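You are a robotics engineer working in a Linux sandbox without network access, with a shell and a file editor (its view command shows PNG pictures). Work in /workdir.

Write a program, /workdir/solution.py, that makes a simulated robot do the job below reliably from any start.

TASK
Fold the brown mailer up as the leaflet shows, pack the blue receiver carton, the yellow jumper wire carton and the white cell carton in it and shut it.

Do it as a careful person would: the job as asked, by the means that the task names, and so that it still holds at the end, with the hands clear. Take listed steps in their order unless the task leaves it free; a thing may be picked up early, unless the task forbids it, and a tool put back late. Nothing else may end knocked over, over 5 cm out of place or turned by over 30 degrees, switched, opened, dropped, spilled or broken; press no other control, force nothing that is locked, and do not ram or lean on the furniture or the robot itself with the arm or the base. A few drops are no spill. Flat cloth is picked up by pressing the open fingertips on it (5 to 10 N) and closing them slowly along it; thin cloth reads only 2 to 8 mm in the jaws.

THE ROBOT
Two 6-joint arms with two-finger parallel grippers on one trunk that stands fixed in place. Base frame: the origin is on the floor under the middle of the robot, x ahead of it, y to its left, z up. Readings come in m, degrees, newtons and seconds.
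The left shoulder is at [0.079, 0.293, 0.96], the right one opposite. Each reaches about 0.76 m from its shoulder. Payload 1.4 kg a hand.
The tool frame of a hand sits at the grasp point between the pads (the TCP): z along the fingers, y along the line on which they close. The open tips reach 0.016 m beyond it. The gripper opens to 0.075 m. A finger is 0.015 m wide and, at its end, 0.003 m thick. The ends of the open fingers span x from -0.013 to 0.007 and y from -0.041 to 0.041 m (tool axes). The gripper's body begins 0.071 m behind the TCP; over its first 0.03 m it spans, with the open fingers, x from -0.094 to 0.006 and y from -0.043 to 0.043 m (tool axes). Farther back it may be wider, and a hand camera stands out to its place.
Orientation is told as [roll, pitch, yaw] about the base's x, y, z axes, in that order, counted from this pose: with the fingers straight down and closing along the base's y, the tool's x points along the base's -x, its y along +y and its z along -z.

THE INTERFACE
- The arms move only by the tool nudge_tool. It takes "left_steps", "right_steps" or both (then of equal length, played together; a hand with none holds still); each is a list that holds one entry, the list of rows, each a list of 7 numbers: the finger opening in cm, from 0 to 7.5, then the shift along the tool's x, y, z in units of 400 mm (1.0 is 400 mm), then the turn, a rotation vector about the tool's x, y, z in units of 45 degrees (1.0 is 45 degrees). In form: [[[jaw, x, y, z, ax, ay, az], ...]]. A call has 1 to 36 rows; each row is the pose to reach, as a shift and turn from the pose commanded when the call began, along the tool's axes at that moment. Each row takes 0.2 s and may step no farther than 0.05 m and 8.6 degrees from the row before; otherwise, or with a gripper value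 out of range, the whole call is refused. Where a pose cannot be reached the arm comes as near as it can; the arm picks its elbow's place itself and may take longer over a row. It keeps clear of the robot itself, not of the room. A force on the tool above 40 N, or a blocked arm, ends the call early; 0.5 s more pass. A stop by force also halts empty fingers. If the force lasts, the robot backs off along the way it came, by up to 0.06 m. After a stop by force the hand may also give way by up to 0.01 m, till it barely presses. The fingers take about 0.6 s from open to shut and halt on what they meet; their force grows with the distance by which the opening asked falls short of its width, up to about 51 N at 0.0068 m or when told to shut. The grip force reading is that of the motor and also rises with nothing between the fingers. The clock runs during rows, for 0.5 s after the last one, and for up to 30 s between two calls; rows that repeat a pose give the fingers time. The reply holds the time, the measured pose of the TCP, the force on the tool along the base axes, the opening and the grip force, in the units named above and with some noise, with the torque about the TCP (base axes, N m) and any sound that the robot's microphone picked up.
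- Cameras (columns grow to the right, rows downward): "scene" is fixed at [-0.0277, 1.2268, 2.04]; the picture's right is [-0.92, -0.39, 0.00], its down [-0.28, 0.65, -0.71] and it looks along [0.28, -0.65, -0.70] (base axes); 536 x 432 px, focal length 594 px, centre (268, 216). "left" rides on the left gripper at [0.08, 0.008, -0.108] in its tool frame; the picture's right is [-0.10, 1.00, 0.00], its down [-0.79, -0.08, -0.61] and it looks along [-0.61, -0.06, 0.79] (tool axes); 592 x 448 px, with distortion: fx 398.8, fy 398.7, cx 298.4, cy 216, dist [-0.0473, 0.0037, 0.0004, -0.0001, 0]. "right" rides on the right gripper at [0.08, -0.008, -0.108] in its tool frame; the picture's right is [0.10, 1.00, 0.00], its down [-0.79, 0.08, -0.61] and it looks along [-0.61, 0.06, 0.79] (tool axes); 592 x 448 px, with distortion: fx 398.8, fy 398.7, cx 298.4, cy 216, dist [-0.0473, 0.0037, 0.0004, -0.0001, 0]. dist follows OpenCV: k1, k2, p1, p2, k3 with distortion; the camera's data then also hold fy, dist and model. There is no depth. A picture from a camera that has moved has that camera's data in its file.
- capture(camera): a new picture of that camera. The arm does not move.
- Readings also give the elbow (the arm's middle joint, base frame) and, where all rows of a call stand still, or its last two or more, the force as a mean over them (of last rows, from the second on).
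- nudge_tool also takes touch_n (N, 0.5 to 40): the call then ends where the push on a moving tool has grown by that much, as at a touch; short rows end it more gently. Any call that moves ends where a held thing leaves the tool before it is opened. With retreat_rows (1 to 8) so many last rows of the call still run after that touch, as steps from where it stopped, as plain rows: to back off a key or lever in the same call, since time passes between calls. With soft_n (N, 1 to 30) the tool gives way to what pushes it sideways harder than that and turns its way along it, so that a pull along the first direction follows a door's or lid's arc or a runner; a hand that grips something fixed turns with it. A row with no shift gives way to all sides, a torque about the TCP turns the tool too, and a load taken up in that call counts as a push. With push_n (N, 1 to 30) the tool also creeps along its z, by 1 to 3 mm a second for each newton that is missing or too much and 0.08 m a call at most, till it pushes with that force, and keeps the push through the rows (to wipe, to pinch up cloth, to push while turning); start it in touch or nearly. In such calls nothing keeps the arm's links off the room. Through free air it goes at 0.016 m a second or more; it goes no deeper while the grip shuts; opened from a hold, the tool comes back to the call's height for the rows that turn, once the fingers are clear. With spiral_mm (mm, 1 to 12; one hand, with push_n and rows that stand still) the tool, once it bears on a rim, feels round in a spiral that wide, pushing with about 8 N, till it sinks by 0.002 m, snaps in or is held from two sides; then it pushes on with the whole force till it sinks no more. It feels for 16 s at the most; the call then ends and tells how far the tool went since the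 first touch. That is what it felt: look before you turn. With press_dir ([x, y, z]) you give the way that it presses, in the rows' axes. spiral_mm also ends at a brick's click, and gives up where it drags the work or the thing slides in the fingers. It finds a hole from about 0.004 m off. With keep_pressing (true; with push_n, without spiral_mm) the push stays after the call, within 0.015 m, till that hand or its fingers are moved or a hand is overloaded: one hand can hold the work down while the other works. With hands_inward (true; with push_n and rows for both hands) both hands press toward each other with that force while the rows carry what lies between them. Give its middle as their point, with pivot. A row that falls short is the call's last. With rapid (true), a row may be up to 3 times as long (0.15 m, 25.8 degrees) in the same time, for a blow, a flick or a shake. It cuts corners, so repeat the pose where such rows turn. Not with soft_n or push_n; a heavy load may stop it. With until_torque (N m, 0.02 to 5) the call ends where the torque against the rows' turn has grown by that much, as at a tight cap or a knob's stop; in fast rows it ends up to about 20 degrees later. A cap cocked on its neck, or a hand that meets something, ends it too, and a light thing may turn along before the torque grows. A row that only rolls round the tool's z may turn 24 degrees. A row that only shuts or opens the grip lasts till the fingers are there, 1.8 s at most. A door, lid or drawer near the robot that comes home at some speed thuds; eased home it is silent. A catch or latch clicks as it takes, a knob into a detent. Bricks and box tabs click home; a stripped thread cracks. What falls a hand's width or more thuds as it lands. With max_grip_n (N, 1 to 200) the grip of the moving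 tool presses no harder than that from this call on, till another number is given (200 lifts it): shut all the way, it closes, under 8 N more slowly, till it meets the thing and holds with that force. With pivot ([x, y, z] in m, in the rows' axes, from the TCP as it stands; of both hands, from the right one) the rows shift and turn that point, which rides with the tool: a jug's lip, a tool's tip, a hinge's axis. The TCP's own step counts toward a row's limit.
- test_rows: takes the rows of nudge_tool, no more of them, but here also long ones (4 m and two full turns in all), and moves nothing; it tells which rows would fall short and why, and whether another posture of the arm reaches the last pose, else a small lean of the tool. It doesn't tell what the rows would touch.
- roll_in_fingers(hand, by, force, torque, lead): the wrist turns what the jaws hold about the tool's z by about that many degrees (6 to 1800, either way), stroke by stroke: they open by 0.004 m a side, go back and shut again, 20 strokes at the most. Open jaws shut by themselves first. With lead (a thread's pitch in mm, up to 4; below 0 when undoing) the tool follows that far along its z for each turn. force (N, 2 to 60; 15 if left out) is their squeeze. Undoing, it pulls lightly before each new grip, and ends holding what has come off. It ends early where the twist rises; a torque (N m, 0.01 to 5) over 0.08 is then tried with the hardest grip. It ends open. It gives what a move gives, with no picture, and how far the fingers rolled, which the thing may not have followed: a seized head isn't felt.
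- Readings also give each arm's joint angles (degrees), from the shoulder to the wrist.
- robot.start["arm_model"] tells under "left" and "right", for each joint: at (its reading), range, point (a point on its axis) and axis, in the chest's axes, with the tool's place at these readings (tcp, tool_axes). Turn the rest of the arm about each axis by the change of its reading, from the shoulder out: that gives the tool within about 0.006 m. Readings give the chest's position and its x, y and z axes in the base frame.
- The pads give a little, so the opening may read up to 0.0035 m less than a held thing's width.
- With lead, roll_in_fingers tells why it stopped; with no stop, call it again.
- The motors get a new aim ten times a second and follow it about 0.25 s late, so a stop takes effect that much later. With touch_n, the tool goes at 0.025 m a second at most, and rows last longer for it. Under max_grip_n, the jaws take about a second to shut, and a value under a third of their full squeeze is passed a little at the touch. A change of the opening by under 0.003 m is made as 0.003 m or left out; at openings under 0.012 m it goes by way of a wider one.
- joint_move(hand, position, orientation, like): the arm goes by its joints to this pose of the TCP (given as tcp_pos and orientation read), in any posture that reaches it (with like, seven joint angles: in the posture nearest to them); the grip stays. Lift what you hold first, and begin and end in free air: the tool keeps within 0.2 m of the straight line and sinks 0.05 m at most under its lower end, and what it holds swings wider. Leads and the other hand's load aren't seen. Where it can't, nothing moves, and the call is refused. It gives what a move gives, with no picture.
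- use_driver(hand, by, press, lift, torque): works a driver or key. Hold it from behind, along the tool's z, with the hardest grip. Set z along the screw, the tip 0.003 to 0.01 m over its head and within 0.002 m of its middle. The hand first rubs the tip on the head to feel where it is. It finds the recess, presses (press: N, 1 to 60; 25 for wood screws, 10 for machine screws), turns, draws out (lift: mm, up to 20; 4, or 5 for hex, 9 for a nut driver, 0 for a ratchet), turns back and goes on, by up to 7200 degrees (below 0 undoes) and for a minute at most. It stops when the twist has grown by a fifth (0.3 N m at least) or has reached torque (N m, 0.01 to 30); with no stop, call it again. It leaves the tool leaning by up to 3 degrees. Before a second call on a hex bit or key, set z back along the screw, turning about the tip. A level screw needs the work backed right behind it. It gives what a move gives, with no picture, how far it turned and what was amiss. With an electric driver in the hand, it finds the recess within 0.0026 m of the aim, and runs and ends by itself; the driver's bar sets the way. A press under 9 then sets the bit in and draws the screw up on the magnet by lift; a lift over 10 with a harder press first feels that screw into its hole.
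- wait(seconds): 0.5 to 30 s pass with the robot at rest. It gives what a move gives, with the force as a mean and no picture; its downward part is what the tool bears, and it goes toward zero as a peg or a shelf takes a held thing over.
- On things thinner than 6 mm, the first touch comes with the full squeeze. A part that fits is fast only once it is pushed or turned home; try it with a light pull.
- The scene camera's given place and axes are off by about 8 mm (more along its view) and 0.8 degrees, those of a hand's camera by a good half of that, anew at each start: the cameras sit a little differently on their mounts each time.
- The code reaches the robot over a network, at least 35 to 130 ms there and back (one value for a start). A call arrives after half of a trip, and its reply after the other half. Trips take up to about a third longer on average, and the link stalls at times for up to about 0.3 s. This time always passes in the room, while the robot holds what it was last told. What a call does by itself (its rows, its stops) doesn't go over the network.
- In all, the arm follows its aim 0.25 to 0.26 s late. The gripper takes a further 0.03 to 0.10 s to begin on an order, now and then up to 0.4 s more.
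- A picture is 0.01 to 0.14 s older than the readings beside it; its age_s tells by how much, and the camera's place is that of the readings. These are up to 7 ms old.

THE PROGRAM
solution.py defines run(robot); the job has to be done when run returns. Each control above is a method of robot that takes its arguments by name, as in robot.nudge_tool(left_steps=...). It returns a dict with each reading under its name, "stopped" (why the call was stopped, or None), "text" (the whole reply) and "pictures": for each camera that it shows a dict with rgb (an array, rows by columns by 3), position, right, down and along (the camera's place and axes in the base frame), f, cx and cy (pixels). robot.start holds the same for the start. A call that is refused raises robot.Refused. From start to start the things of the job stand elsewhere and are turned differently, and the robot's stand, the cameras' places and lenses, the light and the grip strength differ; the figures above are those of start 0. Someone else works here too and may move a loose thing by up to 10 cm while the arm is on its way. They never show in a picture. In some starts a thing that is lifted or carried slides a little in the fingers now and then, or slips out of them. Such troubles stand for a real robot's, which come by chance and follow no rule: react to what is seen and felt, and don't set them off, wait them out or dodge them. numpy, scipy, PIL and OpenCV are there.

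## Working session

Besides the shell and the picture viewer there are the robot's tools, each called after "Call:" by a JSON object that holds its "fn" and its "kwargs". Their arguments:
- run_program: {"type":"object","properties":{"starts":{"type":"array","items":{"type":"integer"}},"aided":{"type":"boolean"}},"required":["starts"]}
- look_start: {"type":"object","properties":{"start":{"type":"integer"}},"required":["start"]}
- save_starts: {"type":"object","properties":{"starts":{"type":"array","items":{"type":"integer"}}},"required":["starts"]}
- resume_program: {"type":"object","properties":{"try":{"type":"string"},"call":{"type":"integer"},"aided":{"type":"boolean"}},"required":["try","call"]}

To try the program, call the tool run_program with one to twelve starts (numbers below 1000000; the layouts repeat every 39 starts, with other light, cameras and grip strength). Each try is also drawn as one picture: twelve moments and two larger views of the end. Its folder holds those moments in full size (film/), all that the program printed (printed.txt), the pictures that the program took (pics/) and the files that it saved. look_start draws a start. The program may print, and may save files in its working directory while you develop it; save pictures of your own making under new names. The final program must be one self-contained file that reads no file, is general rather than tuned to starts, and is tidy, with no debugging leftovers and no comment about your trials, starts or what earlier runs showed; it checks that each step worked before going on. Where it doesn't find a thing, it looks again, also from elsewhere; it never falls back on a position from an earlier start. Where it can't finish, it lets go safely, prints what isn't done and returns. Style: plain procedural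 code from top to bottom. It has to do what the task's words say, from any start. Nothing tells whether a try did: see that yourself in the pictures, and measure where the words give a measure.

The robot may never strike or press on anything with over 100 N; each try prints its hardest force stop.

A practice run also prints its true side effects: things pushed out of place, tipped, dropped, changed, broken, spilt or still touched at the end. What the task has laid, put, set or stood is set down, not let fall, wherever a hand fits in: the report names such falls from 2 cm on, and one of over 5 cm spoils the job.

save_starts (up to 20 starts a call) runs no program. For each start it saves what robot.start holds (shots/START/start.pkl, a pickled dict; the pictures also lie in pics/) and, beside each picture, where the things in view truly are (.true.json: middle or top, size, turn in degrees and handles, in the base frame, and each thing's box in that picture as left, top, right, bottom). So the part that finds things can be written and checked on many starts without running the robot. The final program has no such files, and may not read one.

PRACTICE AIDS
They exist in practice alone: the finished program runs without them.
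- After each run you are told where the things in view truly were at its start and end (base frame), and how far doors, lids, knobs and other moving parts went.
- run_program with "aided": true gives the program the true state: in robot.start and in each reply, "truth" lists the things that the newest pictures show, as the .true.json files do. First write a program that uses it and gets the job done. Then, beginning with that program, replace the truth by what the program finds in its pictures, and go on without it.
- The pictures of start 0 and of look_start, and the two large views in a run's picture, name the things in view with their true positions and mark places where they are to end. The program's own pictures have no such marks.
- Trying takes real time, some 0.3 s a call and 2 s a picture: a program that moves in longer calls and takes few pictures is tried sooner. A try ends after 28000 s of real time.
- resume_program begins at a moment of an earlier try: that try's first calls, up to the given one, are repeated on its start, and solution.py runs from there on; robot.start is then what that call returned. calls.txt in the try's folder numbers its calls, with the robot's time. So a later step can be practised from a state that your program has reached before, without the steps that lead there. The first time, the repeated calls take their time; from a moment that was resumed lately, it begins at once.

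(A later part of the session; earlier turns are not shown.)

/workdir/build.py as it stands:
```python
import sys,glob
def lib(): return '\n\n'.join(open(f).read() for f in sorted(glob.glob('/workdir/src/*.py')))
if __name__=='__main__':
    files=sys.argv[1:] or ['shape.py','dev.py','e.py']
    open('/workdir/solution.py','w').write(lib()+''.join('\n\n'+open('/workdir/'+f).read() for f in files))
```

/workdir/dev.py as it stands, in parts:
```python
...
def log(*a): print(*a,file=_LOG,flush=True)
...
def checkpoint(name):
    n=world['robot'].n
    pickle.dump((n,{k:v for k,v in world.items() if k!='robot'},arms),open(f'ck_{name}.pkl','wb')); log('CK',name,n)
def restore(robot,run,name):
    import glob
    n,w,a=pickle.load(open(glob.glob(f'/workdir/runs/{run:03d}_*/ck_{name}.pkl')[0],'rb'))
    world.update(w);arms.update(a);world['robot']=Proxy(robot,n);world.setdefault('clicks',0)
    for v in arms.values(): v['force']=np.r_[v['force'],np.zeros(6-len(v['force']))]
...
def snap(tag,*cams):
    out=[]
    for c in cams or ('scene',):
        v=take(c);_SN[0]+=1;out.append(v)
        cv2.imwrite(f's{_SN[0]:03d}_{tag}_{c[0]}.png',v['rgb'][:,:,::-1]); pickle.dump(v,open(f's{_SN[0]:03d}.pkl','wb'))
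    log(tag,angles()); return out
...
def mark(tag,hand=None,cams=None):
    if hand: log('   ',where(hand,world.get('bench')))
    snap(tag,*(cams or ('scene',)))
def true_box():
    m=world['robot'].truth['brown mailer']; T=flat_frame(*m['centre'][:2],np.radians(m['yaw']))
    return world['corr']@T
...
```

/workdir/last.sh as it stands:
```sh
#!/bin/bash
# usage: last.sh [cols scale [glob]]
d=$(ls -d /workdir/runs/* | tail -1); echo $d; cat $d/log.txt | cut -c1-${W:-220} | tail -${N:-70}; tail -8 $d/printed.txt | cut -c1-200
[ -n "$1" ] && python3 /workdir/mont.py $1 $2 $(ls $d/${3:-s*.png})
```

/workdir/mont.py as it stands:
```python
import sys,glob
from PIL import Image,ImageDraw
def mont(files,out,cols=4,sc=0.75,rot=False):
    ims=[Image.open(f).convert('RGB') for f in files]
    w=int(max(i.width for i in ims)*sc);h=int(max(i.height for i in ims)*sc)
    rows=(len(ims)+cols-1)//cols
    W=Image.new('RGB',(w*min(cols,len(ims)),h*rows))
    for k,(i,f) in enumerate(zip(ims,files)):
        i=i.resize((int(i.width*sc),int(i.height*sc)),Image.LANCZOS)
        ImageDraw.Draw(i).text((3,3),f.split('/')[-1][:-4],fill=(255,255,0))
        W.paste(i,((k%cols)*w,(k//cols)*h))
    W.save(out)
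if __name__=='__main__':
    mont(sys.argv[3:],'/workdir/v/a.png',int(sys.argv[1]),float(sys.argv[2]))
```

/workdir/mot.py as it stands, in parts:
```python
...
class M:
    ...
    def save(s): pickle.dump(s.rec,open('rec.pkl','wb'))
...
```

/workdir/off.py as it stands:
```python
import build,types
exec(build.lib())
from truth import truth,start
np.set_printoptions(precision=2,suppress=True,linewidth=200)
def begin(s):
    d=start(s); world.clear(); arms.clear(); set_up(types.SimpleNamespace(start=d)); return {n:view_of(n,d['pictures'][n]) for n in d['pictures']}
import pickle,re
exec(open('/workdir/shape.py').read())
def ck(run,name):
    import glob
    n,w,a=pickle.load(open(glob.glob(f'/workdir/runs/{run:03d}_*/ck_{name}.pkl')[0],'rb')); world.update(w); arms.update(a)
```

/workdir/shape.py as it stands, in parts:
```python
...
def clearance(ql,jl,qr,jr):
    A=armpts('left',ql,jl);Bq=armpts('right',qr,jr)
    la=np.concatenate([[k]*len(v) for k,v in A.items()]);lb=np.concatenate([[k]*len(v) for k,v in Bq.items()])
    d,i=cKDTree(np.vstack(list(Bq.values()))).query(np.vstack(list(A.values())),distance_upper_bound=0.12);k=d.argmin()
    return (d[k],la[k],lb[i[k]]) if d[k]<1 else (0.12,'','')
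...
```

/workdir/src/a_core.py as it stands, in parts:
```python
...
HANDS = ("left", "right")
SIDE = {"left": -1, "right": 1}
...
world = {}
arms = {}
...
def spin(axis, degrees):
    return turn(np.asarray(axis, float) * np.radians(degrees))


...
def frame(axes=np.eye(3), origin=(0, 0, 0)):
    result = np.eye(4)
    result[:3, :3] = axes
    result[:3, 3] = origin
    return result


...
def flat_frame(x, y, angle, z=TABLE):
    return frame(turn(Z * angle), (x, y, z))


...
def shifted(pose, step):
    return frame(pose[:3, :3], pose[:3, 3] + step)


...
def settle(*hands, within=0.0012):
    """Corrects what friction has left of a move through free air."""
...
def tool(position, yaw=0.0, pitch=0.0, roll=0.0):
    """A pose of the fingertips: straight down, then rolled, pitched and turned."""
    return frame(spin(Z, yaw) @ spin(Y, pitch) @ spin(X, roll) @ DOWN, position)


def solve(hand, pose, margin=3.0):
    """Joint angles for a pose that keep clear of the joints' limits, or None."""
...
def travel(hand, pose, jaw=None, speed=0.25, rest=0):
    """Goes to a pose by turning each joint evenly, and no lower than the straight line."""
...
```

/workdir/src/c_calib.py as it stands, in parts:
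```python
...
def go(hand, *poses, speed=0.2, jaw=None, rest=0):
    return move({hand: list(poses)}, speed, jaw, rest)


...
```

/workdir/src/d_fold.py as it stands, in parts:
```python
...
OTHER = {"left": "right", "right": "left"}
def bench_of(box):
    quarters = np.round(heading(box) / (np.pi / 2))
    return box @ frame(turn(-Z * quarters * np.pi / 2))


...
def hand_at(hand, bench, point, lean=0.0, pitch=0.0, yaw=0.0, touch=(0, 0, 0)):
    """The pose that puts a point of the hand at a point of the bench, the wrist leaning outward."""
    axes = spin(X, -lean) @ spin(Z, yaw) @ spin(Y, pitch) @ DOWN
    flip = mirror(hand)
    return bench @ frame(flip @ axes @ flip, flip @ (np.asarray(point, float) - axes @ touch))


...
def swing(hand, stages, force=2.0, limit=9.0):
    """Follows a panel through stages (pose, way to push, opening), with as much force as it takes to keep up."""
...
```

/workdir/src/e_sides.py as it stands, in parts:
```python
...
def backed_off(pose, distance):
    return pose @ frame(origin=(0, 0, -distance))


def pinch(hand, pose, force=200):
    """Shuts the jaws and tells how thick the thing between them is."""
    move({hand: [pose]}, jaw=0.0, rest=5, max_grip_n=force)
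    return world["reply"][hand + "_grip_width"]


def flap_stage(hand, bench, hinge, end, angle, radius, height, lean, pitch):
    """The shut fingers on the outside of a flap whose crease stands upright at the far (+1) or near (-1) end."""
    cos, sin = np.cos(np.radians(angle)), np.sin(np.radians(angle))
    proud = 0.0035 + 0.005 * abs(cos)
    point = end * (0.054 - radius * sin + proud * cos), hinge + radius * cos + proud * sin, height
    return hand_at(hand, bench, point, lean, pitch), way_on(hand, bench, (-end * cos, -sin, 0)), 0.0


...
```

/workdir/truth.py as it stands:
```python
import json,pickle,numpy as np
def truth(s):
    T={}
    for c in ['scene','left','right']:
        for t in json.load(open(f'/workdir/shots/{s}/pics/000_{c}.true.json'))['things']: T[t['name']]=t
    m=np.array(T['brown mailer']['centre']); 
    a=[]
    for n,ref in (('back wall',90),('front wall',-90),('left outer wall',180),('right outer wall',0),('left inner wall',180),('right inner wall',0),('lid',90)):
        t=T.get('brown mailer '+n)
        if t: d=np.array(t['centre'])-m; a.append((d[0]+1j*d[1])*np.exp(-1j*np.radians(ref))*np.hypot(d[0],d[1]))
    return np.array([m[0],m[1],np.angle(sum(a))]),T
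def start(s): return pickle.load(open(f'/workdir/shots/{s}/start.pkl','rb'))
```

View /workdir/v/a.png

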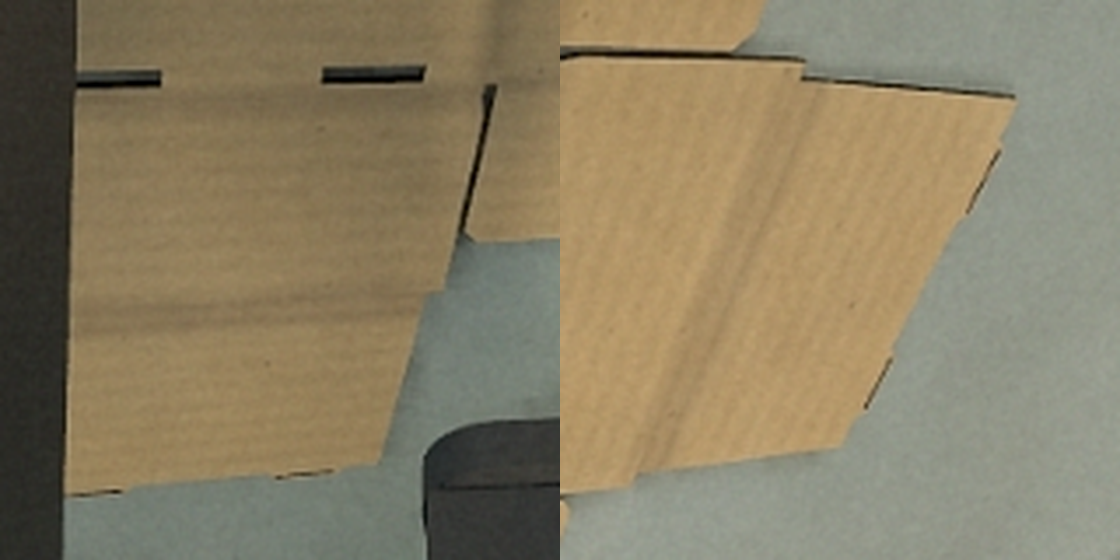

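```bash
cd /workdir && cat > src/g_lid.py <<'E'
# ----------------------------------------------------------------- the lid
# Angles of the lid and the tuck are counted from upright, toward the robot.

LID_CREASE = np.array([0.055, 0.0, 0.0647])


def leaning(angle):
    """The directions along a panel and out of its outer face."""
    axes = spin(Y, -angle)
    return axes[:, 2], axes[:, 0]


def hold_side(hand, bench):
    """Presses the shut fingers on the top of a side wall, clear of the lid's way."""
    def at(up):
        return hand_at(hand, bench, (-0.028, 0.0885, up), 40, -15)

    travel(hand, backed_off(at(0.08), 0.06), 0.0)
    go(hand, at(0.076), rest=1)
    settle(hand)
    go(hand, at(0.067), (at(0.066), -10 * Z), speed=0.03, rest=2)


def leave(hand, distance=0.07):
    pose = arms[hand]["goal"]
    go(hand, pose, backed_off(shifted(pose, 0.01 * Z), 0.01), speed=0.05)
    go(hand, backed_off(shifted(pose, 0.01 * Z), distance))


def tuck_grip(bench, angle, out=0.042):
    corner = LID_CREASE + 0.1048 * leaning(-1)[0]
    return bench @ frame(spin(Y, -angle), corner) @ hand_at("right", np.eye(4), (0, out, 0.024), 0, -85, -90)


def crease_tuck(bench, top=105):
    """Takes the tuck by its right end and turns it down about its crease."""
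    travel("right", tuck_grip(bench, 0, 0.15), 0.04)
    go("right", tuck_grip(bench, 0), speed=0.1, rest=1)
    settle("right")
    log(pinch("right", tuck_grip(bench, 0)))
    twist = np.r_[0, 0, 0, -0.2 * bench[:3, 1]]
    for angle in np.linspace(0, top, 4)[1:]:
        go("right", *[(tuck_grip(bench, a), twist) for a in np.linspace(angle - top / 3, angle, 5)[1:]], rest=1)
        mark("tuck", "right")
    go("right", *[tuck_grip(bench, a) for a in np.linspace(top, 55, 6)])
    go("right", tuck_grip(bench, 55), jaw=0.03, rest=2)
    go("right", tuck_grip(bench, 55, 0.17))
    mark("creased", "right")


def wing_stage(hand, bench, angle):
    pose, way, jaw = flap_stage(hand, bench, 0.0793, 1, angle, 0.043, 0.12, 60, np.interp(angle, (0, 50, 130), (-5, -15, -40)))
    return shifted(pose, 0.002 * bench[:3, 0]), way, jaw


def fold_wing(hand, bench, top, hold=0):
    def stage(angle):
        return wing_stage(hand, bench, angle)

    travel(hand, backed_off(stage(-35)[0], 0.07), 0.0)
    go(hand, stage(-35)[0], stage(-10)[0], speed=0.08)
    force = swing(hand, [stage(angle) for angle in np.linspace(5, 45, 4)], 1.5, 5)
    mark("wing", hand)
    swing(hand, [stage(angle) for angle in np.linspace(58, top, 6)], force, 5)
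    mark("wing", hand)
    if hold:
        world["robot"].wait(seconds=hold)
    go(hand, *[stage(angle)[0] for angle in np.linspace(top - 10, 45, 6)], backed_off(stage(45)[0], 0.07), speed=0.08)
    mark("set", hand)


def astride(bench, lid, tuck, roll, jaw=None, radius=0.03):
    """The left hand over the crease between lid and tuck: one fingertip on the tuck, the other on the lid or near it."""
    corner = LID_CREASE + 0.1048 * leaning(lid)[0]
    near = corner + np.array([radius, 0.0015]) @ leaning(lid + tuck)
    line = spin(Y, -roll) @ X
    touching = ((corner - near) @ leaning(lid)[1] + 0.0015) / (line @ leaning(lid)[1])
    jaw = touching if jaw is None else jaw
    pose = frame(spin(Y, -roll), near + line * jaw / 2 + (0, 0.015, 0)) @ tool((0, 0, 0), -90, -10)
    return bench @ pose, -bench[:3, :3] @ leaning(lid + tuck)[1], jaw


def on_lid(bench, lid, jaw, roll=0.0, radius=0.075):
    """The left hand with its far fingertip on the lid."""
    far = LID_CREASE + np.array([radius, 0.0015]) @ leaning(lid)
    pose = frame(spin(Y, -roll), far - spin(Y, -roll) @ X * jaw / 2 + (0, 0.015, 0)) @ tool((0, 0, 0), -90, -10)
    return bench @ pose, -bench[:3, :3] @ leaning(lid)[1], jaw
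E
cat > o1.py <<'E'
from off import *
ck(47,'folded')
box=flat_frame(0.44,0.12,-np.pi/2); bench=bench_of(box)
A={'front':89,'back':89}
for s in '+-': A.update({'front ear'+s:90,'back ear'+s:90,'outer'+s:90,'top'+s:80,'inner'+s:100})
HL=hand_at('left',bench,(-0.028,0.0885,0.068),40,-15); HR=hand_at('right',bench,(-0.028,0.0885,0.068),40,-15)
print('hold',near('left',HL,0,box,dict(A,**{'wing-':60})),'|',near('right',HR,0,box,dict(A,**{'wing+':55})))
for a in (0,55,105): print('tuck',a,near('right',tuck_grip(bench,a),0.003,box,dict(A,tuck=a),other=HL))
for h,s,o in (('right','+',HL),('left','-',HR)):
  for a in (-10,20,60,100,130): print(h,a,near(h,wing_stage(h,bench,a)[0],0,box,dict(A,tuck=55,**{'wing'+s:max(a,0)}),other=o))
W={'wing+':87,'wing-':87}
for l,t,r,j in ((0,55,15,0.045),(18,80,15,0.045),(30,92,20,0.045),(40,98,15,None),(50,112,15,None),(62,118,10,None)):
    p,w,j=astride(bench,l,t,r,j); print(l,t,round(j,4),'touch',round(astride(bench,l,t,r)[2],4),near('left',p,j,box,dict(A,lid=l+1,tuck=t,**W),other=HR))
for l,t in ((62,103),(75,96),(90,90)):
    p,w,j=on_lid(bench,l,0.05); print(l,near('left',p,j,box,dict(A,lid=l+1,tuck=t,**W),other=HR))
E
python3 o1.py
```

```text
hold front ear-:4(f+0) wing-:8(f-48) outer-:1(f+0) top-:-1(f+0) inner-:2(f-0) | front ear+:4(f-0) wing+:6(f+52) outer+:1(f-0) top+:-1(f-0) inner+:2(f-0)
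tuck 0 tuck:-1(f-28)
tuck 55 tuck:-1(f-28)
tuck 105 tuck:-1(f-28) wing+:9(body83) J4 margin 6
right -10 wing+:6(f+20)
right 20 wing+:-0(f+0)
right 60 wing+:-1(f+0)
right 100 wing+:0(f+0)
right 130 wing+:4(f+0)
left -10 wing-:6(f-20)
left 20 wing-:-0(f--0)
left 60 wing-:-1(f-0)
left 100 wing-:0(f--0)
left 130 wing-:4(f-0)
0 55 0.045 touch 0.0261 tuck:-1(f--0)
18 80 0.045 touch 0.0308 tuck:-1(f--0)
30 92 0.045 touch 0.032 tuck:-1(f--0)
40 98 0.0347 touch 0.0347 lid:-1(f+0) tuck:-1(f--0)
50 112 0.0365 touch 0.0365 lid:-1(f+0) tuck:-1(f--0)
62 118 0.0466 touch 0.0466 lid:-1(f+0) tuck:-0(f--0) ARMS 43 f-/body
62 lid:-1(f+0)
75 lid:-1(f+0) ARMS 45 f-/body
90 lid:-1(f+0) ARMS 43 f-/body
```

```bash
cd /workdir && sed -i 's/(-0.028, 0.0885, up), 40, -15)/(-0.035, 0.0885, up), 40, -25)/' src/g_lid.py && cat > e.py <<'E'
def run(robot):
    restore(robot,47,'folded'); bench=world['bench']
    hold_side('left',bench); mark('hold','left'); crease_tuck(bench); checkpoint('tuck')
    travel('right',hand_at('right',bench,(0.03,0.24,0.15),60,-5),0.0)
    fold_wing('right',bench,125)
    hold_side('right',bench); mark('hold','right'); leave('left')
    travel('left',hand_at('left',bench,(0.03,0.24,0.15),60,-5),0.0)
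    fold_wing('left',bench,125); checkpoint('wings')
E
python3 build.py
```

```text
(no output)
```

Call:
{"fn": "resume_program", "kwargs": {"try": "047_start2", "call": 432, "aided": true}}

```text
start 2: the program crashed; ended at 769 s after 50 calls; force stops 0; side effects: none; picture: runs/048_start2/film.png
truly, at the start (base frame, m): brown mailer middle [0.432, 0.118, 0.741], turned -93.0 degrees; blue receiver carton middle [0.301, -0.089, 0.748], turned 82.0 degrees; brown mailer inside top [0.436, 0.118, 0.743], turned -93.0 degrees; yellow jumper wire carton middle [0.376, -0.183, 0.748], turned 23.0 degrees; white cell carton middle [0.542, -0.108, 0.749], turned 130.0 degrees; brown mailer front wall middle [0.347, 0.122, 0.741], turned to 0.0 degrees (shut 90.0, open 0.0); brown mailer right inner wall middle [0.423, -0.073, 0.741], turned to 0.0 degrees (shut 90.0, open 0.0); brown mailer left front ear middle [0.354, 0.233, 0.741], turned to -0.0 degrees (shut 90.0, open 0.0); brown mailer right front ear middle [0.343, 0.011, 0.741], turned to -0.0 degrees (shut 90.0, open 0.0); brown mailer right wall top middle [0.424, -0.039, 0.741], turned to 0.0 degrees (shut 90.0, open 0.0); brown mailer left outer wall middle [0.438, 0.24, 0.741], turned to -0.0 degrees (shut 90.0, open 0.0); brown mailer right outer wall middle [0.426, -0.004, 0.741], turned to -0.0 degrees (shut 90.0, open 0.0); brown mailer left wall top middle [0.44, 0.275, 0.741], turned to 0.0 degrees (shut 90.0, open 0.0); brown mailer back wall middle [0.518, 0.114, 0.741], turned to -0.0 degrees (shut 90.0, open 0.0); brown mailer left inner wall middle [0.442, 0.309, 0.741], turned to 0.0 degrees (shut 90.0, open 0.0); brown mailer right back ear middle [0.511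, 0.003, 0.741], turned to 0.0 degrees (shut 90.0, open 0.0)
truly, at the end (base frame, m): brown mailer middle [0.395, 0.118, 0.741], turned -133.0 degrees; blue receiver carton middle [0.301, -0.089, 0.748], turned 82.0 degrees; yellow jumper wire carton middle [0.376, -0.183, 0.748], turned 23.0 degrees; white cell carton middle [0.542, -0.108, 0.749], turned 130.0 degrees; brown mailer right outer wall middle [0.334, 0.051, 0.773], turned to 89.6 degrees (shut 90.0, open 0.0); brown mailer right inner wall middle [0.338, 0.056, 0.774], turned to 97.3 degrees (shut 90.0, open 0.0); brown mailer right wall top middle [0.336, 0.053, 0.805], turned to 82.0 degrees (shut 90.0, open 0.0); brown mailer right lid wing middle [0.363, 0.008, 0.857], turned to 1.5 degrees (shut 90.0, open 0.0); brown mailer back wall middle [0.435, 0.082, 0.773], turned to 91.0 degrees (shut 90.0, open 0.0); brown mailer left wall top middle [0.455, 0.182, 0.805], turned to 78.9 degrees (shut 90.0, open 0.0); brown mailer left front ear middle [0.432, 0.203, 0.772], turned to 89.9 degrees (shut 90.0, open 0.0); brown mailer lid middle [0.433, 0.083, 0.857], turned to 1.3 degrees (shut 90.0, open 0.0); brown mailer left inner wall middle [0.452, 0.179, 0.775], turned to 100.4 degrees (shut 90.0, open 0.0); brown mailer left outer wall middle [0.457, 0.185, 0.773], turned to 89.7 degrees (shut 90.0, open 0.0); brown mailer front wall middle [0.355, 0.154, 0.773], turned to 89.5 degrees (shut 90.0, open 0.0); brown mailer left lid wing middle [0.497, 0.162, 0.857], turned to 15.2 degrees (shut 90.0, open 0.0)
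truly, parts that move: brown mailer front wall turns from 90 (shut) to 0 (open) degrees: 0 at the start, 0 to 89.5 on the way, 89.5 at the end; brown mailer right inner wall turns from 90 (shut) to 0 (open) degrees: 0 at the start, 0 to 100 on the way, 97.3 at the end; brown mailer left front ear turns from 90 (shut) to 0 (open) degrees: -0 at the start, -0 to 90.1 on the way, 89.9 at the end; brown mailer right front ear turns from 90 (shut) to 0 (open) degrees: -0 at the start, -0 to 89.5 on the way, 89.5 at the end; brown mailer right wall top turns from 90 (shut) to 0 (open) degrees: 0 at the start, 0 to 82 on the way, 82 at the end; brown mailer left outer wall turns from 90 (shut) to 0 (open) degrees: -0 at the start, -0 to 90.4 on the way, 89.7 at the end; brown mailer right outer wall turns from 90 (shut) to 0 (open) degrees: -0 at the start, -0 to 89.7 on the way, 89.6 at the end; brown mailer left wall top turns from 90 (shut) to 0 (open) degrees: 0 at the start, 0 to 80.4 on the way, 78.9 at the end
Traceback (most recent call last):
  File "solution.py", line 1175, in run
    travel('left',hand_at('left',bench,(0.03,0.24,0.15),60,-5),0.0)
    ~~~~~~^^^^^^^^^^^^^^^^^^^^^^^^^^^^^^^^^^^^^^^^^^^^^^^^^^^^^^^^^
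  File "solution.py", line 319, in travel
    raise Unfinished("a place is out of the arm's reach")
<run_path>.Unfinished: a place is out of the arm's reach
```

```bash
cd /workdir && N=200 W=170 ./last.sh | sed -E 's/(lbe|lfe|rbe|rfe|low|row|liw|riw|lwt|rwt)=[0-9]+ //g' | tail -68
```

```text
/workdir/runs/048_start2
    l at [-37.3  89.   66.7] goal [-35.   88.5  66. ] dq [ 0.3  4.   2.1  2.   6.8 -1.7] F [-0.2, 2.3, 16.3]
hold fw=89 llwg=15 tf=1 | [0.444, 0.12, 0.741] -89.0 t0
0.0021
    r at [ 42.1 -41.7 191.2] goal [ 43.1 -42.  189.1] dq [ 0.2 -0.7 -1.2 -2.3  1.3 -2.9] F [4.8, 3.5, 0.2]
tuck fw=89 llwg=15 ld=4 tf=29 | [0.447, 0.121, 0.742] -88.0 t0
    r at [ 31.5 -41.  178.5] goal [ 34.3 -42.  177.7] dq [ 0.2  1.9 -1.4 -2.   1.9 -2.7] F [-0.7, 1.3, 2.7]
tuck fw=89 llwg=15 ld=6 tf=63 | [0.448, 0.121, 0.742] -87.0 t0
    r at [ 26.7 -41.6 163.2] goal [ 33.6 -42.  163.3] dq [-0.5  2.1 -2.9 -1.1 -0.  -2.4] F [-4.4, 0.9, 3.7]
tuck fw=89 llwg=15 ld=6 tf=97 | [0.449, 0.121, 0.742] -86.0 t0
    r at [  44.5 -176.6  189.5] goal [  37.2 -170.   183.2] dq [ 0.5 -0.5 -0.8  2.1 -1.3 -1.2] F [5.9, 1.2, -4.1]
creased fw=89 llwg=15 ld=1 tf=50 | [0.447, 0.121, 0.741] -87.0 t0
CK tuck 455
    f=1.5 lag=-5.4 [  55. -127.  119.] [  61. -123.  120.]
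    f=0.8 lag=2.1 [  51. -128.  121.] [  50. -123.  120.]
    f=1.1 lag=3.4 [  41. -125.  124.] [  40. -120.  120.]
    f=1.4 lag=4.7 [  34. -118.  125.] [  31. -115.  120.]
    r at [  33.6 -118.3  125.4] goal [  30.6 -114.7  120. ] dq [ 1.4 -0.6 -0.5 -0.8  0.8  1.7] F [8.7, -0.5, -1.2]
wing fw=90 llwg=15 ld=4 rlwg=6 tf=50 | [0.437, 0.115, 0.742] -94.0 t0
    f=2.0 lag=0.9 [  24. -107.  126.] [  23. -107.  120.]
    f=2.1 lag=-2.9 [ 15. -95. 125.] [ 17. -98. 120.]
    f=1.6 lag=-0.4 [ 17. -86. 128.] [ 14. -87. 120.]
    f=1.6 lag=-1.1 [ 18. -77. 130.] [ 13. -77. 120.]
    f=1.3 lag=-2.4 [ 23. -70. 132.] [ 14. -68. 120.]
    f=0.7 lag=-4.2 [ 28. -62. 135.] [ 17. -60. 120.]
    r at [ 27.7 -62.2 134.8] goal [ 17.1 -59.9 120. ] dq [ 1.1  2.6 -0.7 -0.3  1.   1.2] F [1.9, -0.9, 3.3]
wing fw=90 llwg=15 ld=5 rlwg=5 tf=49 | [0.409, 0.107, 0.744] -110.0 t2
    r at [  20.4 -178.1  159.1] goal [  13.6 -173.5  154. ] dq [ 0.4 -0.7 -0.8  2.3 -0.7 -0.7] F [6.8, 0.1, -1.8]
set fw=90 llwg=15 ld=2 rlwg=2 tf=49 | [0.407, 0.106, 0.741] -111.0 t0
    r at [ -66.2 -116.5   20. ] goal [-35.  -88.5  66. ] dq [ 0.4  2.3 -1.1  2.3  1.  -0.3] F [0.1, 0.0, 3.6]
hold bw=91 fw=90 llwg=15 ld=2 rlwg=2 tf=49 | [0.387, 0.122, 0.741] -127.0 t0
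  File "solution.py", line 1175, in run
    travel('left',hand_at('left',bench,(0.03,0.24,0.15),60,-5),0.0)
    ~~~~~~^^^^^^^^^^^^^^^^^^^^^^^^^^^^^^^^^^^^^^^^^^^^^^^^^^^^^^^^^
  File "solution.py", line 319, in travel
    raise Unfinished("a place is out of the arm's reach")
<run_path>.Unfinished: a place is out of the arm's reach
```

```bash
cd /workdir
cat >> src/e_sides.py <<'E'


def front_grip(hand, bench, up=0.034):
    return hand_at(hand, bench, (-0.0545, 0.05 + 0.4 * (up - 0.034), up), 0, -30, -90)


def hold_front(hand, bench):
    """Pinches the front wall and presses the mailer on the table."""
    travel(hand, front_grip(hand, bench, 0.11), 0.036)
    go(hand, front_grip(hand, bench), speed=0.1, rest=1)
    settle(hand)
    log("front", pinch(hand, front_grip(hand, bench), 30))
    go(hand, (front_grip(hand, bench), -8 * Z), rest=2)


def free_front(hand):
    pose = arms[hand]["goal"]
    go(hand, pose, rest=1)
    go(hand, pose, jaw=0.036, rest=2)
    go(hand, backed_off(shifted(pose, 0.03 * Z), 0.07), speed=0.12)
E
cat > e.py <<'E'
def side_park(h,bench): travel(h,hand_at(h,bench,(0.0,0.22,0.15),50,-15),0.0)
def run(robot):
    restore(robot,47,'folded'); bench=world['bench']
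    hold_front('right',bench); mark('hold','right'); bench=world['bench']=bench_of(true_box())
    side_park('left',bench); fold_wing('left',bench,125)
    free_front('right'); side_park('right',bench); snap('x'); bench=world['bench']=bench_of(true_box())
    hold_front('left',bench); mark('hold','left'); bench=world['bench']=bench_of(true_box())
    crease_tuck(bench); checkpoint('tuck')
    side_park('right',bench); fold_wing('right',bench,125)
    free_front('left'); snap('x'); checkpoint('wings')
E
python3 build.py
```

```text
(no output)
```

Call:
{"fn": "resume_program", "kwargs": {"try": "047_start2", "call": 432, "aided": true}}

```text
start 2: the program crashed; ended at 714 s after 10 calls; force stops 0; side effects: spares box front is still touched; picture: runs/049_start2/film.png
truly, at the start (base frame, m): brown mailer middle [0.432, 0.118, 0.741], turned -93.0 degrees; blue receiver carton middle [0.301, -0.089, 0.748], turned 82.0 degrees; brown mailer inside top [0.436, 0.118, 0.743], turned -93.0 degrees; yellow jumper wire carton middle [0.376, -0.183, 0.748], turned 23.0 degrees; white cell carton middle [0.542, -0.108, 0.749], turned 130.0 degrees; brown mailer front wall middle [0.347, 0.122, 0.741], turned to 0.0 degrees (shut 90.0, open 0.0); brown mailer right inner wall middle [0.423, -0.073, 0.741], turned to 0.0 degrees (shut 90.0, open 0.0); brown mailer left front ear middle [0.354, 0.233, 0.741], turned to -0.0 degrees (shut 90.0, open 0.0); brown mailer right front ear middle [0.343, 0.011, 0.741], turned to -0.0 degrees (shut 90.0, open 0.0); brown mailer right wall top middle [0.424, -0.039, 0.741], turned to 0.0 degrees (shut 90.0, open 0.0); brown mailer left outer wall middle [0.438, 0.24, 0.741], turned to -0.0 degrees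 (shut 90.0, open 0.0); brown mailer right outer wall middle [0.426, -0.004, 0.741], turned to -0.0 degrees (shut 90.0, open 0.0); brown mailer left wall top middle [0.44, 0.275, 0.741], turned to 0.0 degrees (shut 90.0, open 0.0); brown mailer back wall middle [0.518, 0.114, 0.741], turned to -0.0 degrees (shut 90.0, open 0.0); brown mailer left inner wall middle [0.442, 0.309, 0.741], turned to 0.0 degrees (shut 90.0, open 0.0); brown mailer right back ear middle [0.511, 0.003, 0.741], turned to 0.0 degrees (shut 90.0, open 0.0)
truly, at the end (base frame, m): brown mailer middle [0.444, 0.118, 0.742], turned -88.0 degrees; brown mailer inside top [0.448, 0.118, 0.743], turned -88.0 degrees; white cell carton middle [0.542, -0.108, 0.749], turned 130.0 degrees; brown mailer front wall middle [0.39, 0.116, 0.773], turned to 89.9 degrees (shut 90.0, open 0.0); brown mailer right inner wall middle [0.446, 0.034, 0.774], turned to 96.7 degrees (shut 90.0, open 0.0); brown mailer right outer wall middle [0.446, 0.027, 0.773], turned to 89.6 degrees (shut 90.0, open 0.0); brown mailer right wall top middle [0.446, 0.03, 0.805], turned to 82.6 degrees (shut 90.0, open 0.0); brown mailer back wall middle [0.498, 0.119, 0.773], turned to 89.3 degrees (shut 90.0, open 0.0); brown mailer right lid wing middle [0.502, 0.017, 0.857], turned to 0.1 degrees (shut 90.0, open 0.0); brown mailer lid middle [0.499, 0.119, 0.857], turned to 0.1 degrees (shut 90.0, open 0.0); brown mailer left lid wing middle [0.49, 0.221, 0.857], turned to 15.2 degrees (shut 90.0, open 0.0); brown mailer left front ear middle [0.411, 0.205, 0.772], turned to 89.5 degrees (shut 90.0, open 0.0); brown mailer left inner wall middle [0.441, 0.202, 0.775], turned to 100.2 degrees (shut 90.0, open 0.0); brown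 mailer left wall top middle [0.441, 0.205, 0.805], turned to 79.0 degrees (shut 90.0, open 0.0); brown mailer left outer wall middle [0.441, 0.209, 0.773], turned to 89.7 degrees (shut 90.0, open 0.0); brown mailer left back ear middle [0.472, 0.206, 0.772], turned to 89.5 degrees (shut 90.0, open 0.0)
truly, parts that move: brown mailer front wall turns from 90 (shut) to 0 (open) degrees: 0 at the start, 0 to 89.9 on the way, 89.9 at the end; brown mailer right inner wall turns from 90 (shut) to 0 (open) degrees: 0 at the start, 0 to 97.3 on the way, 96.7 at the end; brown mailer left front ear turns from 90 (shut) to 0 (open) degrees: -0 at the start, -0 to 89.5 on the way, 89.5 at the end; brown mailer right front ear turns from 90 (shut) to 0 (open) degrees: -0 at the start, -0 to -0 on the way, -0 at the end; brown mailer right wall top turns from 90 (shut) to 0 (open) degrees: 0 at the start, 0 to 82.6 on the way, 82.6 at the end; brown mailer left outer wall turns from 90 (shut) to 0 (open) degrees: -0 at the start, -0 to 89.7 on the way, 89.7 at the end; brown mailer right outer wall turns from 90 (shut) to 0 (open) degrees: -0 at the start, -0 to 89.6 on the way, 89.6 at the end; brown mailer left wall top turns from 90 (shut) to 0 (open) degrees: 0 at the start, 0 to 79.1 on the way, 79 at the end
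Traceback (most recent call last):
  File "solution.py", line 1193, in run
    side_park('left',bench); fold_wing('left',bench,125)
                             ~~~~~~~~~^^^^^^^^^^^^^^^^^^
  File "solution.py", line 999, in fold_wing
    travel(hand, backed_off(stage(-35)[0], 0.07), 0.0)
    ~~~~~~^^^^^^^^^^^^^^^^^^^^^^^^^^^^^^^^^^^^^^^^^^^^
  File "solution.py", line 319, in travel
    raise Unfinished("a place is out of the arm's reach")
<run_path>.Unfinished: a place is out of the arm's reach
```

```bash
cd /workdir && cat > l.sh <<'E'
#!/bin/bash
N=${N:-300} W=${W:-170} ./last.sh "$@" | sed -E 's/(lbe|lfe|rbe|rfe|low|row|liw|riw|lwt|rwt)=[0-9]+ //g; s/ dq \[.*//'
E
chmod +x l.sh; ./l.sh | tail -68
```

```text
/workdir/runs/049_start2
front 0.0024
    r at [-55.6 -53.4  30.2] goal [-54.5 -50.   34. ]
hold bw=89 fw=90 | [0.444, 0.118, 0.742] -89.0 t0
    side_park('left',bench); fold_wing('left',bench,125)
                             ~~~~~~~~~^^^^^^^^^^^^^^^^^^
  File "solution.py", line 999, in fold_wing
    travel(hand, backed_off(stage(-35)[0], 0.07), 0.0)
    ~~~~~~^^^^^^^^^^^^^^^^^^^^^^^^^^^^^^^^^^^^^^^^^^^^
  File "solution.py", line 319, in travel
    raise Unfinished("a place is out of the arm's reach")
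<run_path>.Unfinished: a place is out of the arm's reach
```

```bash
cd /workdir && cat > o1.py <<'E'
from off import *
ck(47,'folded')
def marg(hand,P):
    q=solve(hand,P,0)
    if q is None: return '  -  '
    m=np.degrees(np.minimum(q-arms[hand]['range'][:,0],arms[hand]['range'][:,1]-q)); return '%2.0f J%d'%(m.min(),m.argmin()+1)
A={'front':89,'back':89}
for s in '+-': A.update({'front ear'+s:90,'back ear'+s:90,'outer'+s:90,'top'+s:80,'inner'+s:100})
for by in (0.12,):
  box=flat_frame(0.44,by,-np.pi/2); bench=bench_of(box)
  for hand in HANDS:
    for lean in (45,60):
      for pitch in (-5,-15,-25):
        P=flap_stage(hand,bench,0.0793,1,-35,0.043,0.12,lean,pitch)[0]
        print(hand,lean,pitch,[marg(hand,p) for p in (backed_off(P,0.06),P)],near(hand,flap_stage(hand,bench,0.0793,1,0,0.043,0.12,lean,pitch)[0],0,box,A))
# pinch-rotate
  for hand in HANDS:
    for pitch in (-45,-60,-75):
      out=[]
      for w in (0,45,90,125):
        P=bench@frame(origin=(0.056,-SIDE[hand]*0.0793,0))@frame(spin(Z,-SIDE[hand]*w))@hand_at(hand,np.eye(4),(0,0.02,0.122),0,pitch,-90)
        out.append(marg(hand,P)+' '+near(hand,P,0.003,box,dict(A,**{'wing'+'-+'[hand=='right']:w}),0.006,front_grip(OTHER[hand],bench)))
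      print(hand,pitch,out)
E
python3 o1.py
```

```text
left 45 -5 [' 1 J4', '19 J4'] wing-:-1(f+-0)
left 45 -15 ['31 J4', '43 J5'] wing-:-1(f-0)
left 45 -25 ['42 J5', '44 J5'] wing-:-1(f-12)
left 60 -5 ['  -  ', '13 J4'] wing-:-1(f+-0)
left 60 -15 ['26 J4', '27 J5'] wing-:-1(f-0)
left 60 -25 ['26 J5', '29 J5'] wing-:-1(f-12)
right 45 -5 ['38 J4', '46 J4'] wing+:-1(f-0)
right 45 -15 ['53 J5', '55 J5'] wing+:-1(f+0)
right 45 -25 ['60 J5', '63 J5'] wing+:-1(f+12)
right 60 -5 ['32 J5', '35 J5'] wing+:-1(f--0)
right 60 -15 ['38 J5', '42 J5'] wing+:-1(f+0)
right 60 -25 ['47 J5', '51 J5'] wing+:-1(f+12)
left -45 ['24 J4 wing-:-1(f+24)', '56 J3 wing-:-0(f+24)', '49 J3 wing-:-0(f-0) ARMS 49 body/m5', '50 J5 tuck:-1(f-72) wing-:-0(f-24) ARMS 2 cam/f+']
left -60 ['14 J6 wing-:-1(f+24)', '42 J3 wing-:-0(f+24)', '33 J3 wing-:-0(f-36) ARMS 43 body/f-', '35 J5 wing-:-0(f-24) ARMS 2 m5/m5']
left -75 ['  -   UNREACHABLE', '32 J3 wing-:-0(f+20)', '21 J4 wing-:-0(f-36) ARMS 41 body/f-', '22 J5 wing-:-0(f-20) ARMS 1 body/f-']
right -45 ['48 J4 wing+:-1(f-24)', '77 J3 wing+:-0(f-24)', '57 J5 wing+:-0(f+36)', '  -   UNREACHABLE']
right -60 ['35 J5 wing+:-1(f-24)', '59 J3 wing+:-0(f-24)', '46 J5 wing+:-0(f+20) ARMS 43 f+/body', '  -   UNREACHABLE']
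right -75 ['23 J5 wing+:-1(f-20)', '33 J4 wing+:-0(f-20)', '37 J5 wing+:-0(f+36) ARMS 41 f+/body', '  -   UNREACHABLE']
```

```bash
cd /workdir && sed -i 's/0.043, 0.12, 60, np.interp(angle, (0, 50, 130), (-5, -15, -40)))/0.043, 0.12, 52, np.interp(angle, (0, 50, 130), (-13, -20, -40)))/' src/g_lid.py && python3 build.py
```

```text
(no output)
```

Call:
{"fn": "resume_program", "kwargs": {"try": "047_start2", "call": 432, "aided": true}}

```text
start 2: the program ran to its end; ended at 814 s after 78 calls; force stops 0; side effects: none; picture: runs/050_start2/film.png
truly, at the start (base frame, m): brown mailer middle [0.432, 0.118, 0.741], turned -93.0 degrees; blue receiver carton middle [0.301, -0.089, 0.748], turned 82.0 degrees; brown mailer inside top [0.436, 0.118, 0.743], turned -93.0 degrees; yellow jumper wire carton middle [0.376, -0.183, 0.748], turned 23.0 degrees; white cell carton middle [0.542, -0.108, 0.749], turned 130.0 degrees; brown mailer front wall middle [0.347, 0.122, 0.741], turned to 0.0 degrees (shut 90.0, open 0.0); brown mailer right inner wall middle [0.423, -0.073, 0.741], turned to 0.0 degrees (shut 90.0, open 0.0); brown mailer left front ear middle [0.354, 0.233, 0.741], turned to -0.0 degrees (shut 90.0, open 0.0); brown mailer right front ear middle [0.343, 0.011, 0.741], turned to -0.0 degrees (shut 90.0, open 0.0); brown mailer right wall top middle [0.424, -0.039, 0.741], turned to 0.0 degrees (shut 90.0, open 0.0); brown mailer left outer wall middle [0.438, 0.24, 0.741], turned to -0.0 degrees (shut 90.0, open 0.0); brown mailer right outer wall middle [0.426, -0.004, 0.741], turned to -0.0 degrees (shut 90.0, open 0.0); brown mailer left wall top middle [0.44, 0.275, 0.741], turned to 0.0 degrees (shut 90.0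, open 0.0); brown mailer back wall middle [0.518, 0.114, 0.741], turned to -0.0 degrees (shut 90.0, open 0.0); brown mailer left inner wall middle [0.442, 0.309, 0.741], turned to 0.0 degrees (shut 90.0, open 0.0); brown mailer right back ear middle [0.511, 0.003, 0.741], turned to 0.0 degrees (shut 90.0, open 0.0)
truly, at the end (base frame, m): brown mailer middle [0.455, 0.115, 0.741], turned -88.0 degrees; blue receiver carton middle [0.301, -0.089, 0.748], turned 82.0 degrees; brown mailer inside top [0.459, 0.116, 0.743], turned -88.0 degrees; yellow jumper wire carton middle [0.376, -0.183, 0.748], turned 23.0 degrees; white cell carton middle [0.542, -0.108, 0.749], turned 130.0 degrees; brown mailer left lid wing middle [0.483, 0.207, 0.857], turned to 61.2 degrees (shut 90.0, open 0.0); brown mailer left wall top middle [0.452, 0.203, 0.805], turned to 78.6 degrees (shut 90.0, open 0.0); brown mailer right lid wing middle [0.489, 0.027, 0.857], turned to 63.9 degrees (shut 90.0, open 0.0); brown mailer left front ear middle [0.422, 0.202, 0.772], turned to 89.5 degrees (shut 90.0, open 0.0); brown mailer left inner wall middle [0.452, 0.199, 0.775], turned to 100.7 degrees (shut 90.0, open 0.0); brown mailer left outer wall middle [0.452, 0.206, 0.773], turned to 89.7 degrees (shut 90.0, open 0.0); brown mailer tuck flap middle [0.483, 0.116, 0.926], turned to 51.4 degrees (shut 90.0, open 0.0); brown mailer right wall top middle [0.458, 0.028, 0.805], turned to 82.8 degrees (shut 90.0, open 0.0); brown mailer front wall middle [0.401, 0.114, 0.773], turned to 89.5 degrees (shut 90.0, open 0.0); brown mailer lid middle [0.506, 0.117, 0.857], turned to 1.0 degrees (shut 90.0, open 0.0); brown mailer right outer wall middle [0.458, 0.024, 0.773], turned to 89.6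 degrees (shut 90.0, open 0.0)
truly, parts that move: brown mailer front wall turns from 90 (shut) to 0 (open) degrees: 0 at the start, 0 to 91.2 on the way, 89.5 at the end; brown mailer right inner wall turns from 90 (shut) to 0 (open) degrees: 0 at the start, 0 to 97.3 on the way, 96.5 at the end; brown mailer left front ear turns from 90 (shut) to 0 (open) degrees: -0 at the start, -0 to 89.5 on the way, 89.5 at the end; brown mailer right front ear turns from 90 (shut) to 0 (open) degrees: -0 at the start, -0 to -0 on the way, -0 at the end; brown mailer right wall top turns from 90 (shut) to 0 (open) degrees: 0 at the start, 0 to 82.8 on the way, 82.8 at the end; brown mailer left outer wall turns from 90 (shut) to 0 (open) degrees: -0 at the start, -0 to 89.7 on the way, 89.7 at the end; brown mailer right outer wall turns from 90 (shut) to 0 (open) degrees: -0 at the start, -0 to 89.6 on the way, 89.6 at the end; brown mailer left wall top turns from 90 (shut) to 0 (open) degrees: 0 at the start, 0 to 79.1 on the way, 78.6 at the end
```

```bash
cd /workdir && ./l.sh | tail -68
```

```text
/workdir/runs/050_start2
front 0.0024
    r at [-53.1 -49.4  32.4] goal [-54.5 -50.   34. ]
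hold bw=89 fw=90 | [0.447, 0.118, 0.742] -89.0 t0
    f=1.5 lag=-8.3 [ 53. 119. 117.] [ 61. 123. 120.]
    f=0.3 lag=-2.3 [ 49. 121. 120.] [ 50. 123. 120.]
    f=0.0 lag=0.5 [ 41. 119. 121.] [ 40. 120. 120.]
    f=0.1 lag=2.7 [ 33. 116. 120.] [ 31. 115. 120.]
    l at [ 33.1 115.9 120. ] goal [ 30.6 114.7 120. ]
wing bw=91 fw=90 llwg=30 ld=3 | [0.447, 0.118, 0.742] -89.0 t1
    f=0.4 lag=5.6 [ 26. 112. 120.] [ 23. 107. 120.]
    f=1.1 lag=5.3 [ 19. 103. 120.] [ 17.  98. 120.]
    f=1.9 lag=1.2 [ 14.  88. 120.] [ 14.  87. 120.]
    f=2.1 lag=-0.3 [ 12.  77. 120.] [ 13.  77. 120.]
    f=2.1 lag=-0.1 [ 13.  68. 122.] [ 14.  68. 120.]
    f=2.0 lag=-0.6 [ 17.  59. 122.] [ 17.  60. 120.]
    l at [ 17.3  59.3 122.1] goal [ 17.1  59.9 120. ]
wing bw=91 fw=90 llwg=120 ld=-1 tf=1 | [0.448, 0.118, 0.742] -89.0 t0
    l at [  8.  165.8 161.1] goal [  7.4 166.7 160.7]
set bw=90 fw=90 llwg=61 ld=-1 tf=1 | [0.448, 0.118, 0.742] -89.0 t0
x bw=90 fw=90 llwg=61 ld=-1 tf=1 | [0.448, 0.118, 0.741] -89.0 t0
front 0.0024
    l at [-56.5  50.5  31.6] goal [-54.5  50.   34. ]
hold bw=90 fw=91 llwg=61 ld=-1 | [0.45, 0.119, 0.741] -88.0 t0
0.0021
  ! 480  the left forearm leant on something, up to 4 N
    r at [ 50.5 -45.2 191.5] goal [ 43.1 -42.  189.1]
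tuck bw=88 fw=90 llwg=61 ld=-2 tf=36 | [0.452, 0.116, 0.742] -89.0 t1
  ! 482  the left forearm leant on something, up to 7 N
    r at [ 36.9 -45.  178.7] goal [ 34.3 -42.  177.7]
tuck bw=89 fw=89 llwg=61 ld=3 tf=66 | [0.457, 0.115, 0.742] -87.0 t0
    r at [ 32.2 -46.7 165.1] goal [ 33.6 -42.  163.3]
tuck bw=90 fw=90 llwg=61 ld=5 tf=100 | [0.457, 0.116, 0.742] -87.0 t1
    r at [  41.8 -177.6  188.1] goal [  37.2 -170.   183.2]
creased bw=90 fw=90 llwg=61 ld=3 tf=52 | [0.457, 0.115, 0.742] -88.0 t0
CK tuck 489
    f=1.5 lag=-1.8 [  59. -124.  120.] [  61. -123.  120.]
    f=1.3 lag=1.1 [  51. -125.  121.] [  50. -123.  120.]
    f=1.4 lag=5.3 [  43. -125.  121.] [  40. -120.  120.]
    f=1.9 lag=7.9 [  37. -120.  123.] [  31. -115.  120.]
    r at [  36.6 -119.9  122.6] goal [  30.6 -114.7  120. ]
wing bw=91 fw=91 llwg=61 rlwg=21 | [0.455, 0.115, 0.743] -89.0 t2
    f=2.8 lag=4.2 [  27. -110.  124.] [  23. -107.  120.]
    f=3.3 lag=1.2 [ 19. -98. 126.] [ 17. -98. 120.]
    f=3.5 lag=-6.2 [ 11. -81. 128.] [ 14. -87. 120.]
    f=2.4 lag=-3.1 [ 13. -74. 127.] [ 13. -77. 120.]
    f=1.9 lag=-2.3 [ 17. -67. 128.] [ 14. -68. 120.]
    f=1.4 lag=-0.3 [ 21. -62. 127.] [ 17. -60. 120.]
    r at [ 21.1 -62.3 127.1] goal [ 17.1 -59.9 120. ]
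wing fw=90 ld=1 rlwg=124 tf=53 | [0.455, 0.115, 0.742] -88.0 t0
    r at [  13.6 -172.1  167.5] goal [   7.4 -166.7  160.7]
set bw=91 fw=90 llwg=61 ld=1 rlwg=64 tf=53 | [0.455, 0.116, 0.742] -88.0 t0
x bw=91 fw=90 llwg=61 ld=1 rlwg=64 tf=51 | [0.455, 0.115, 0.741] -88.0 t0
CK wings 510
```

```bash
cd /workdir && ls runs/050_start2/*.png | tr '\n' ' '; cat > crop.py <<'E'
import sys,glob
from PIL import Image,ImageDraw
# crop.py run x0 y0 x1 y1 zoom cols pattern...
run=glob.glob(f'/workdir/runs/{int(sys.argv[1]):03d}_*')[0]; box=tuple(map(int,sys.argv[2:6])); z=float(sys.argv[6]); cols=int(sys.argv[7])
fs=[f for p in sys.argv[8:] for f in sorted(glob.glob(run+'/'+p))]
w,h=int((box[2]-box[0])*z),int((box[3]-box[1])*z); W=Image.new('RGB',(w*min(cols,len(fs)),h*((len(fs)+cols-1)//cols)))
for k,f in enumerate(fs):
    i=Image.open(f).convert('RGB').crop(box).resize((w,h),Image.LANCZOS); ImageDraw.Draw(i).text((3,3),f.split('/')[-1][:-4],fill=(255,255,0)); W.paste(i,((k%cols)*w,(k//cols)*h))
W.save('/workdir/v/a.png')
E
python3 crop.py 50 150 60 400 270 1.9 3 's*_tuck_s.png'; cat > o1.py <<'E'
from off import *
ck(50,'tuck'); bench=world['bench']
ql=solve('left',front_grip('left',bench))
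for a in (0,20,35,50,70,105): print(a,clearance(ql,0.003,solve('right',tuck_grip(bench,a)),0.003))
E
python3 o1.py
```

```text
runs/050_start2/film.png runs/050_start2/s001_hold_s.png runs/050_start2/s002_wing_s.png runs/050_start2/s003_wing_s.png runs/050_start2/s004_set_s.png runs/050_start2/s005_x_s.png runs/050_start2/s006_hold_s.png runs/050_start2/s007_tuck_s.png runs/050_start2/s008_tuck_s.png runs/050_start2/s009_tuck_s.png runs/050_start2/s010_creased_s.png runs/050_start2/s011_wing_s.png runs/050_start2/s012_wing_s.png runs/050_start2/s013_set_s.png runs/050_start2/s014_x_s.png 0 (np.float64(0.0893623104736511), np.str_('m5'), np.str_('f+'))
20 (np.float64(0.08529710361571885), np.str_('body'), np.str_('f+'))
35 (np.float64(0.08043353738362881), np.str_('body'), np.str_('f+'))
50 (np.float64(0.0751896439027613), np.str_('body'), np.str_('f+'))
70 (np.float64(0.06928181585706499), np.str_('body'), np.str_('f+'))
105 (np.float64(0.06614906558087756), np.str_('body'), np.str_('f-'))
```

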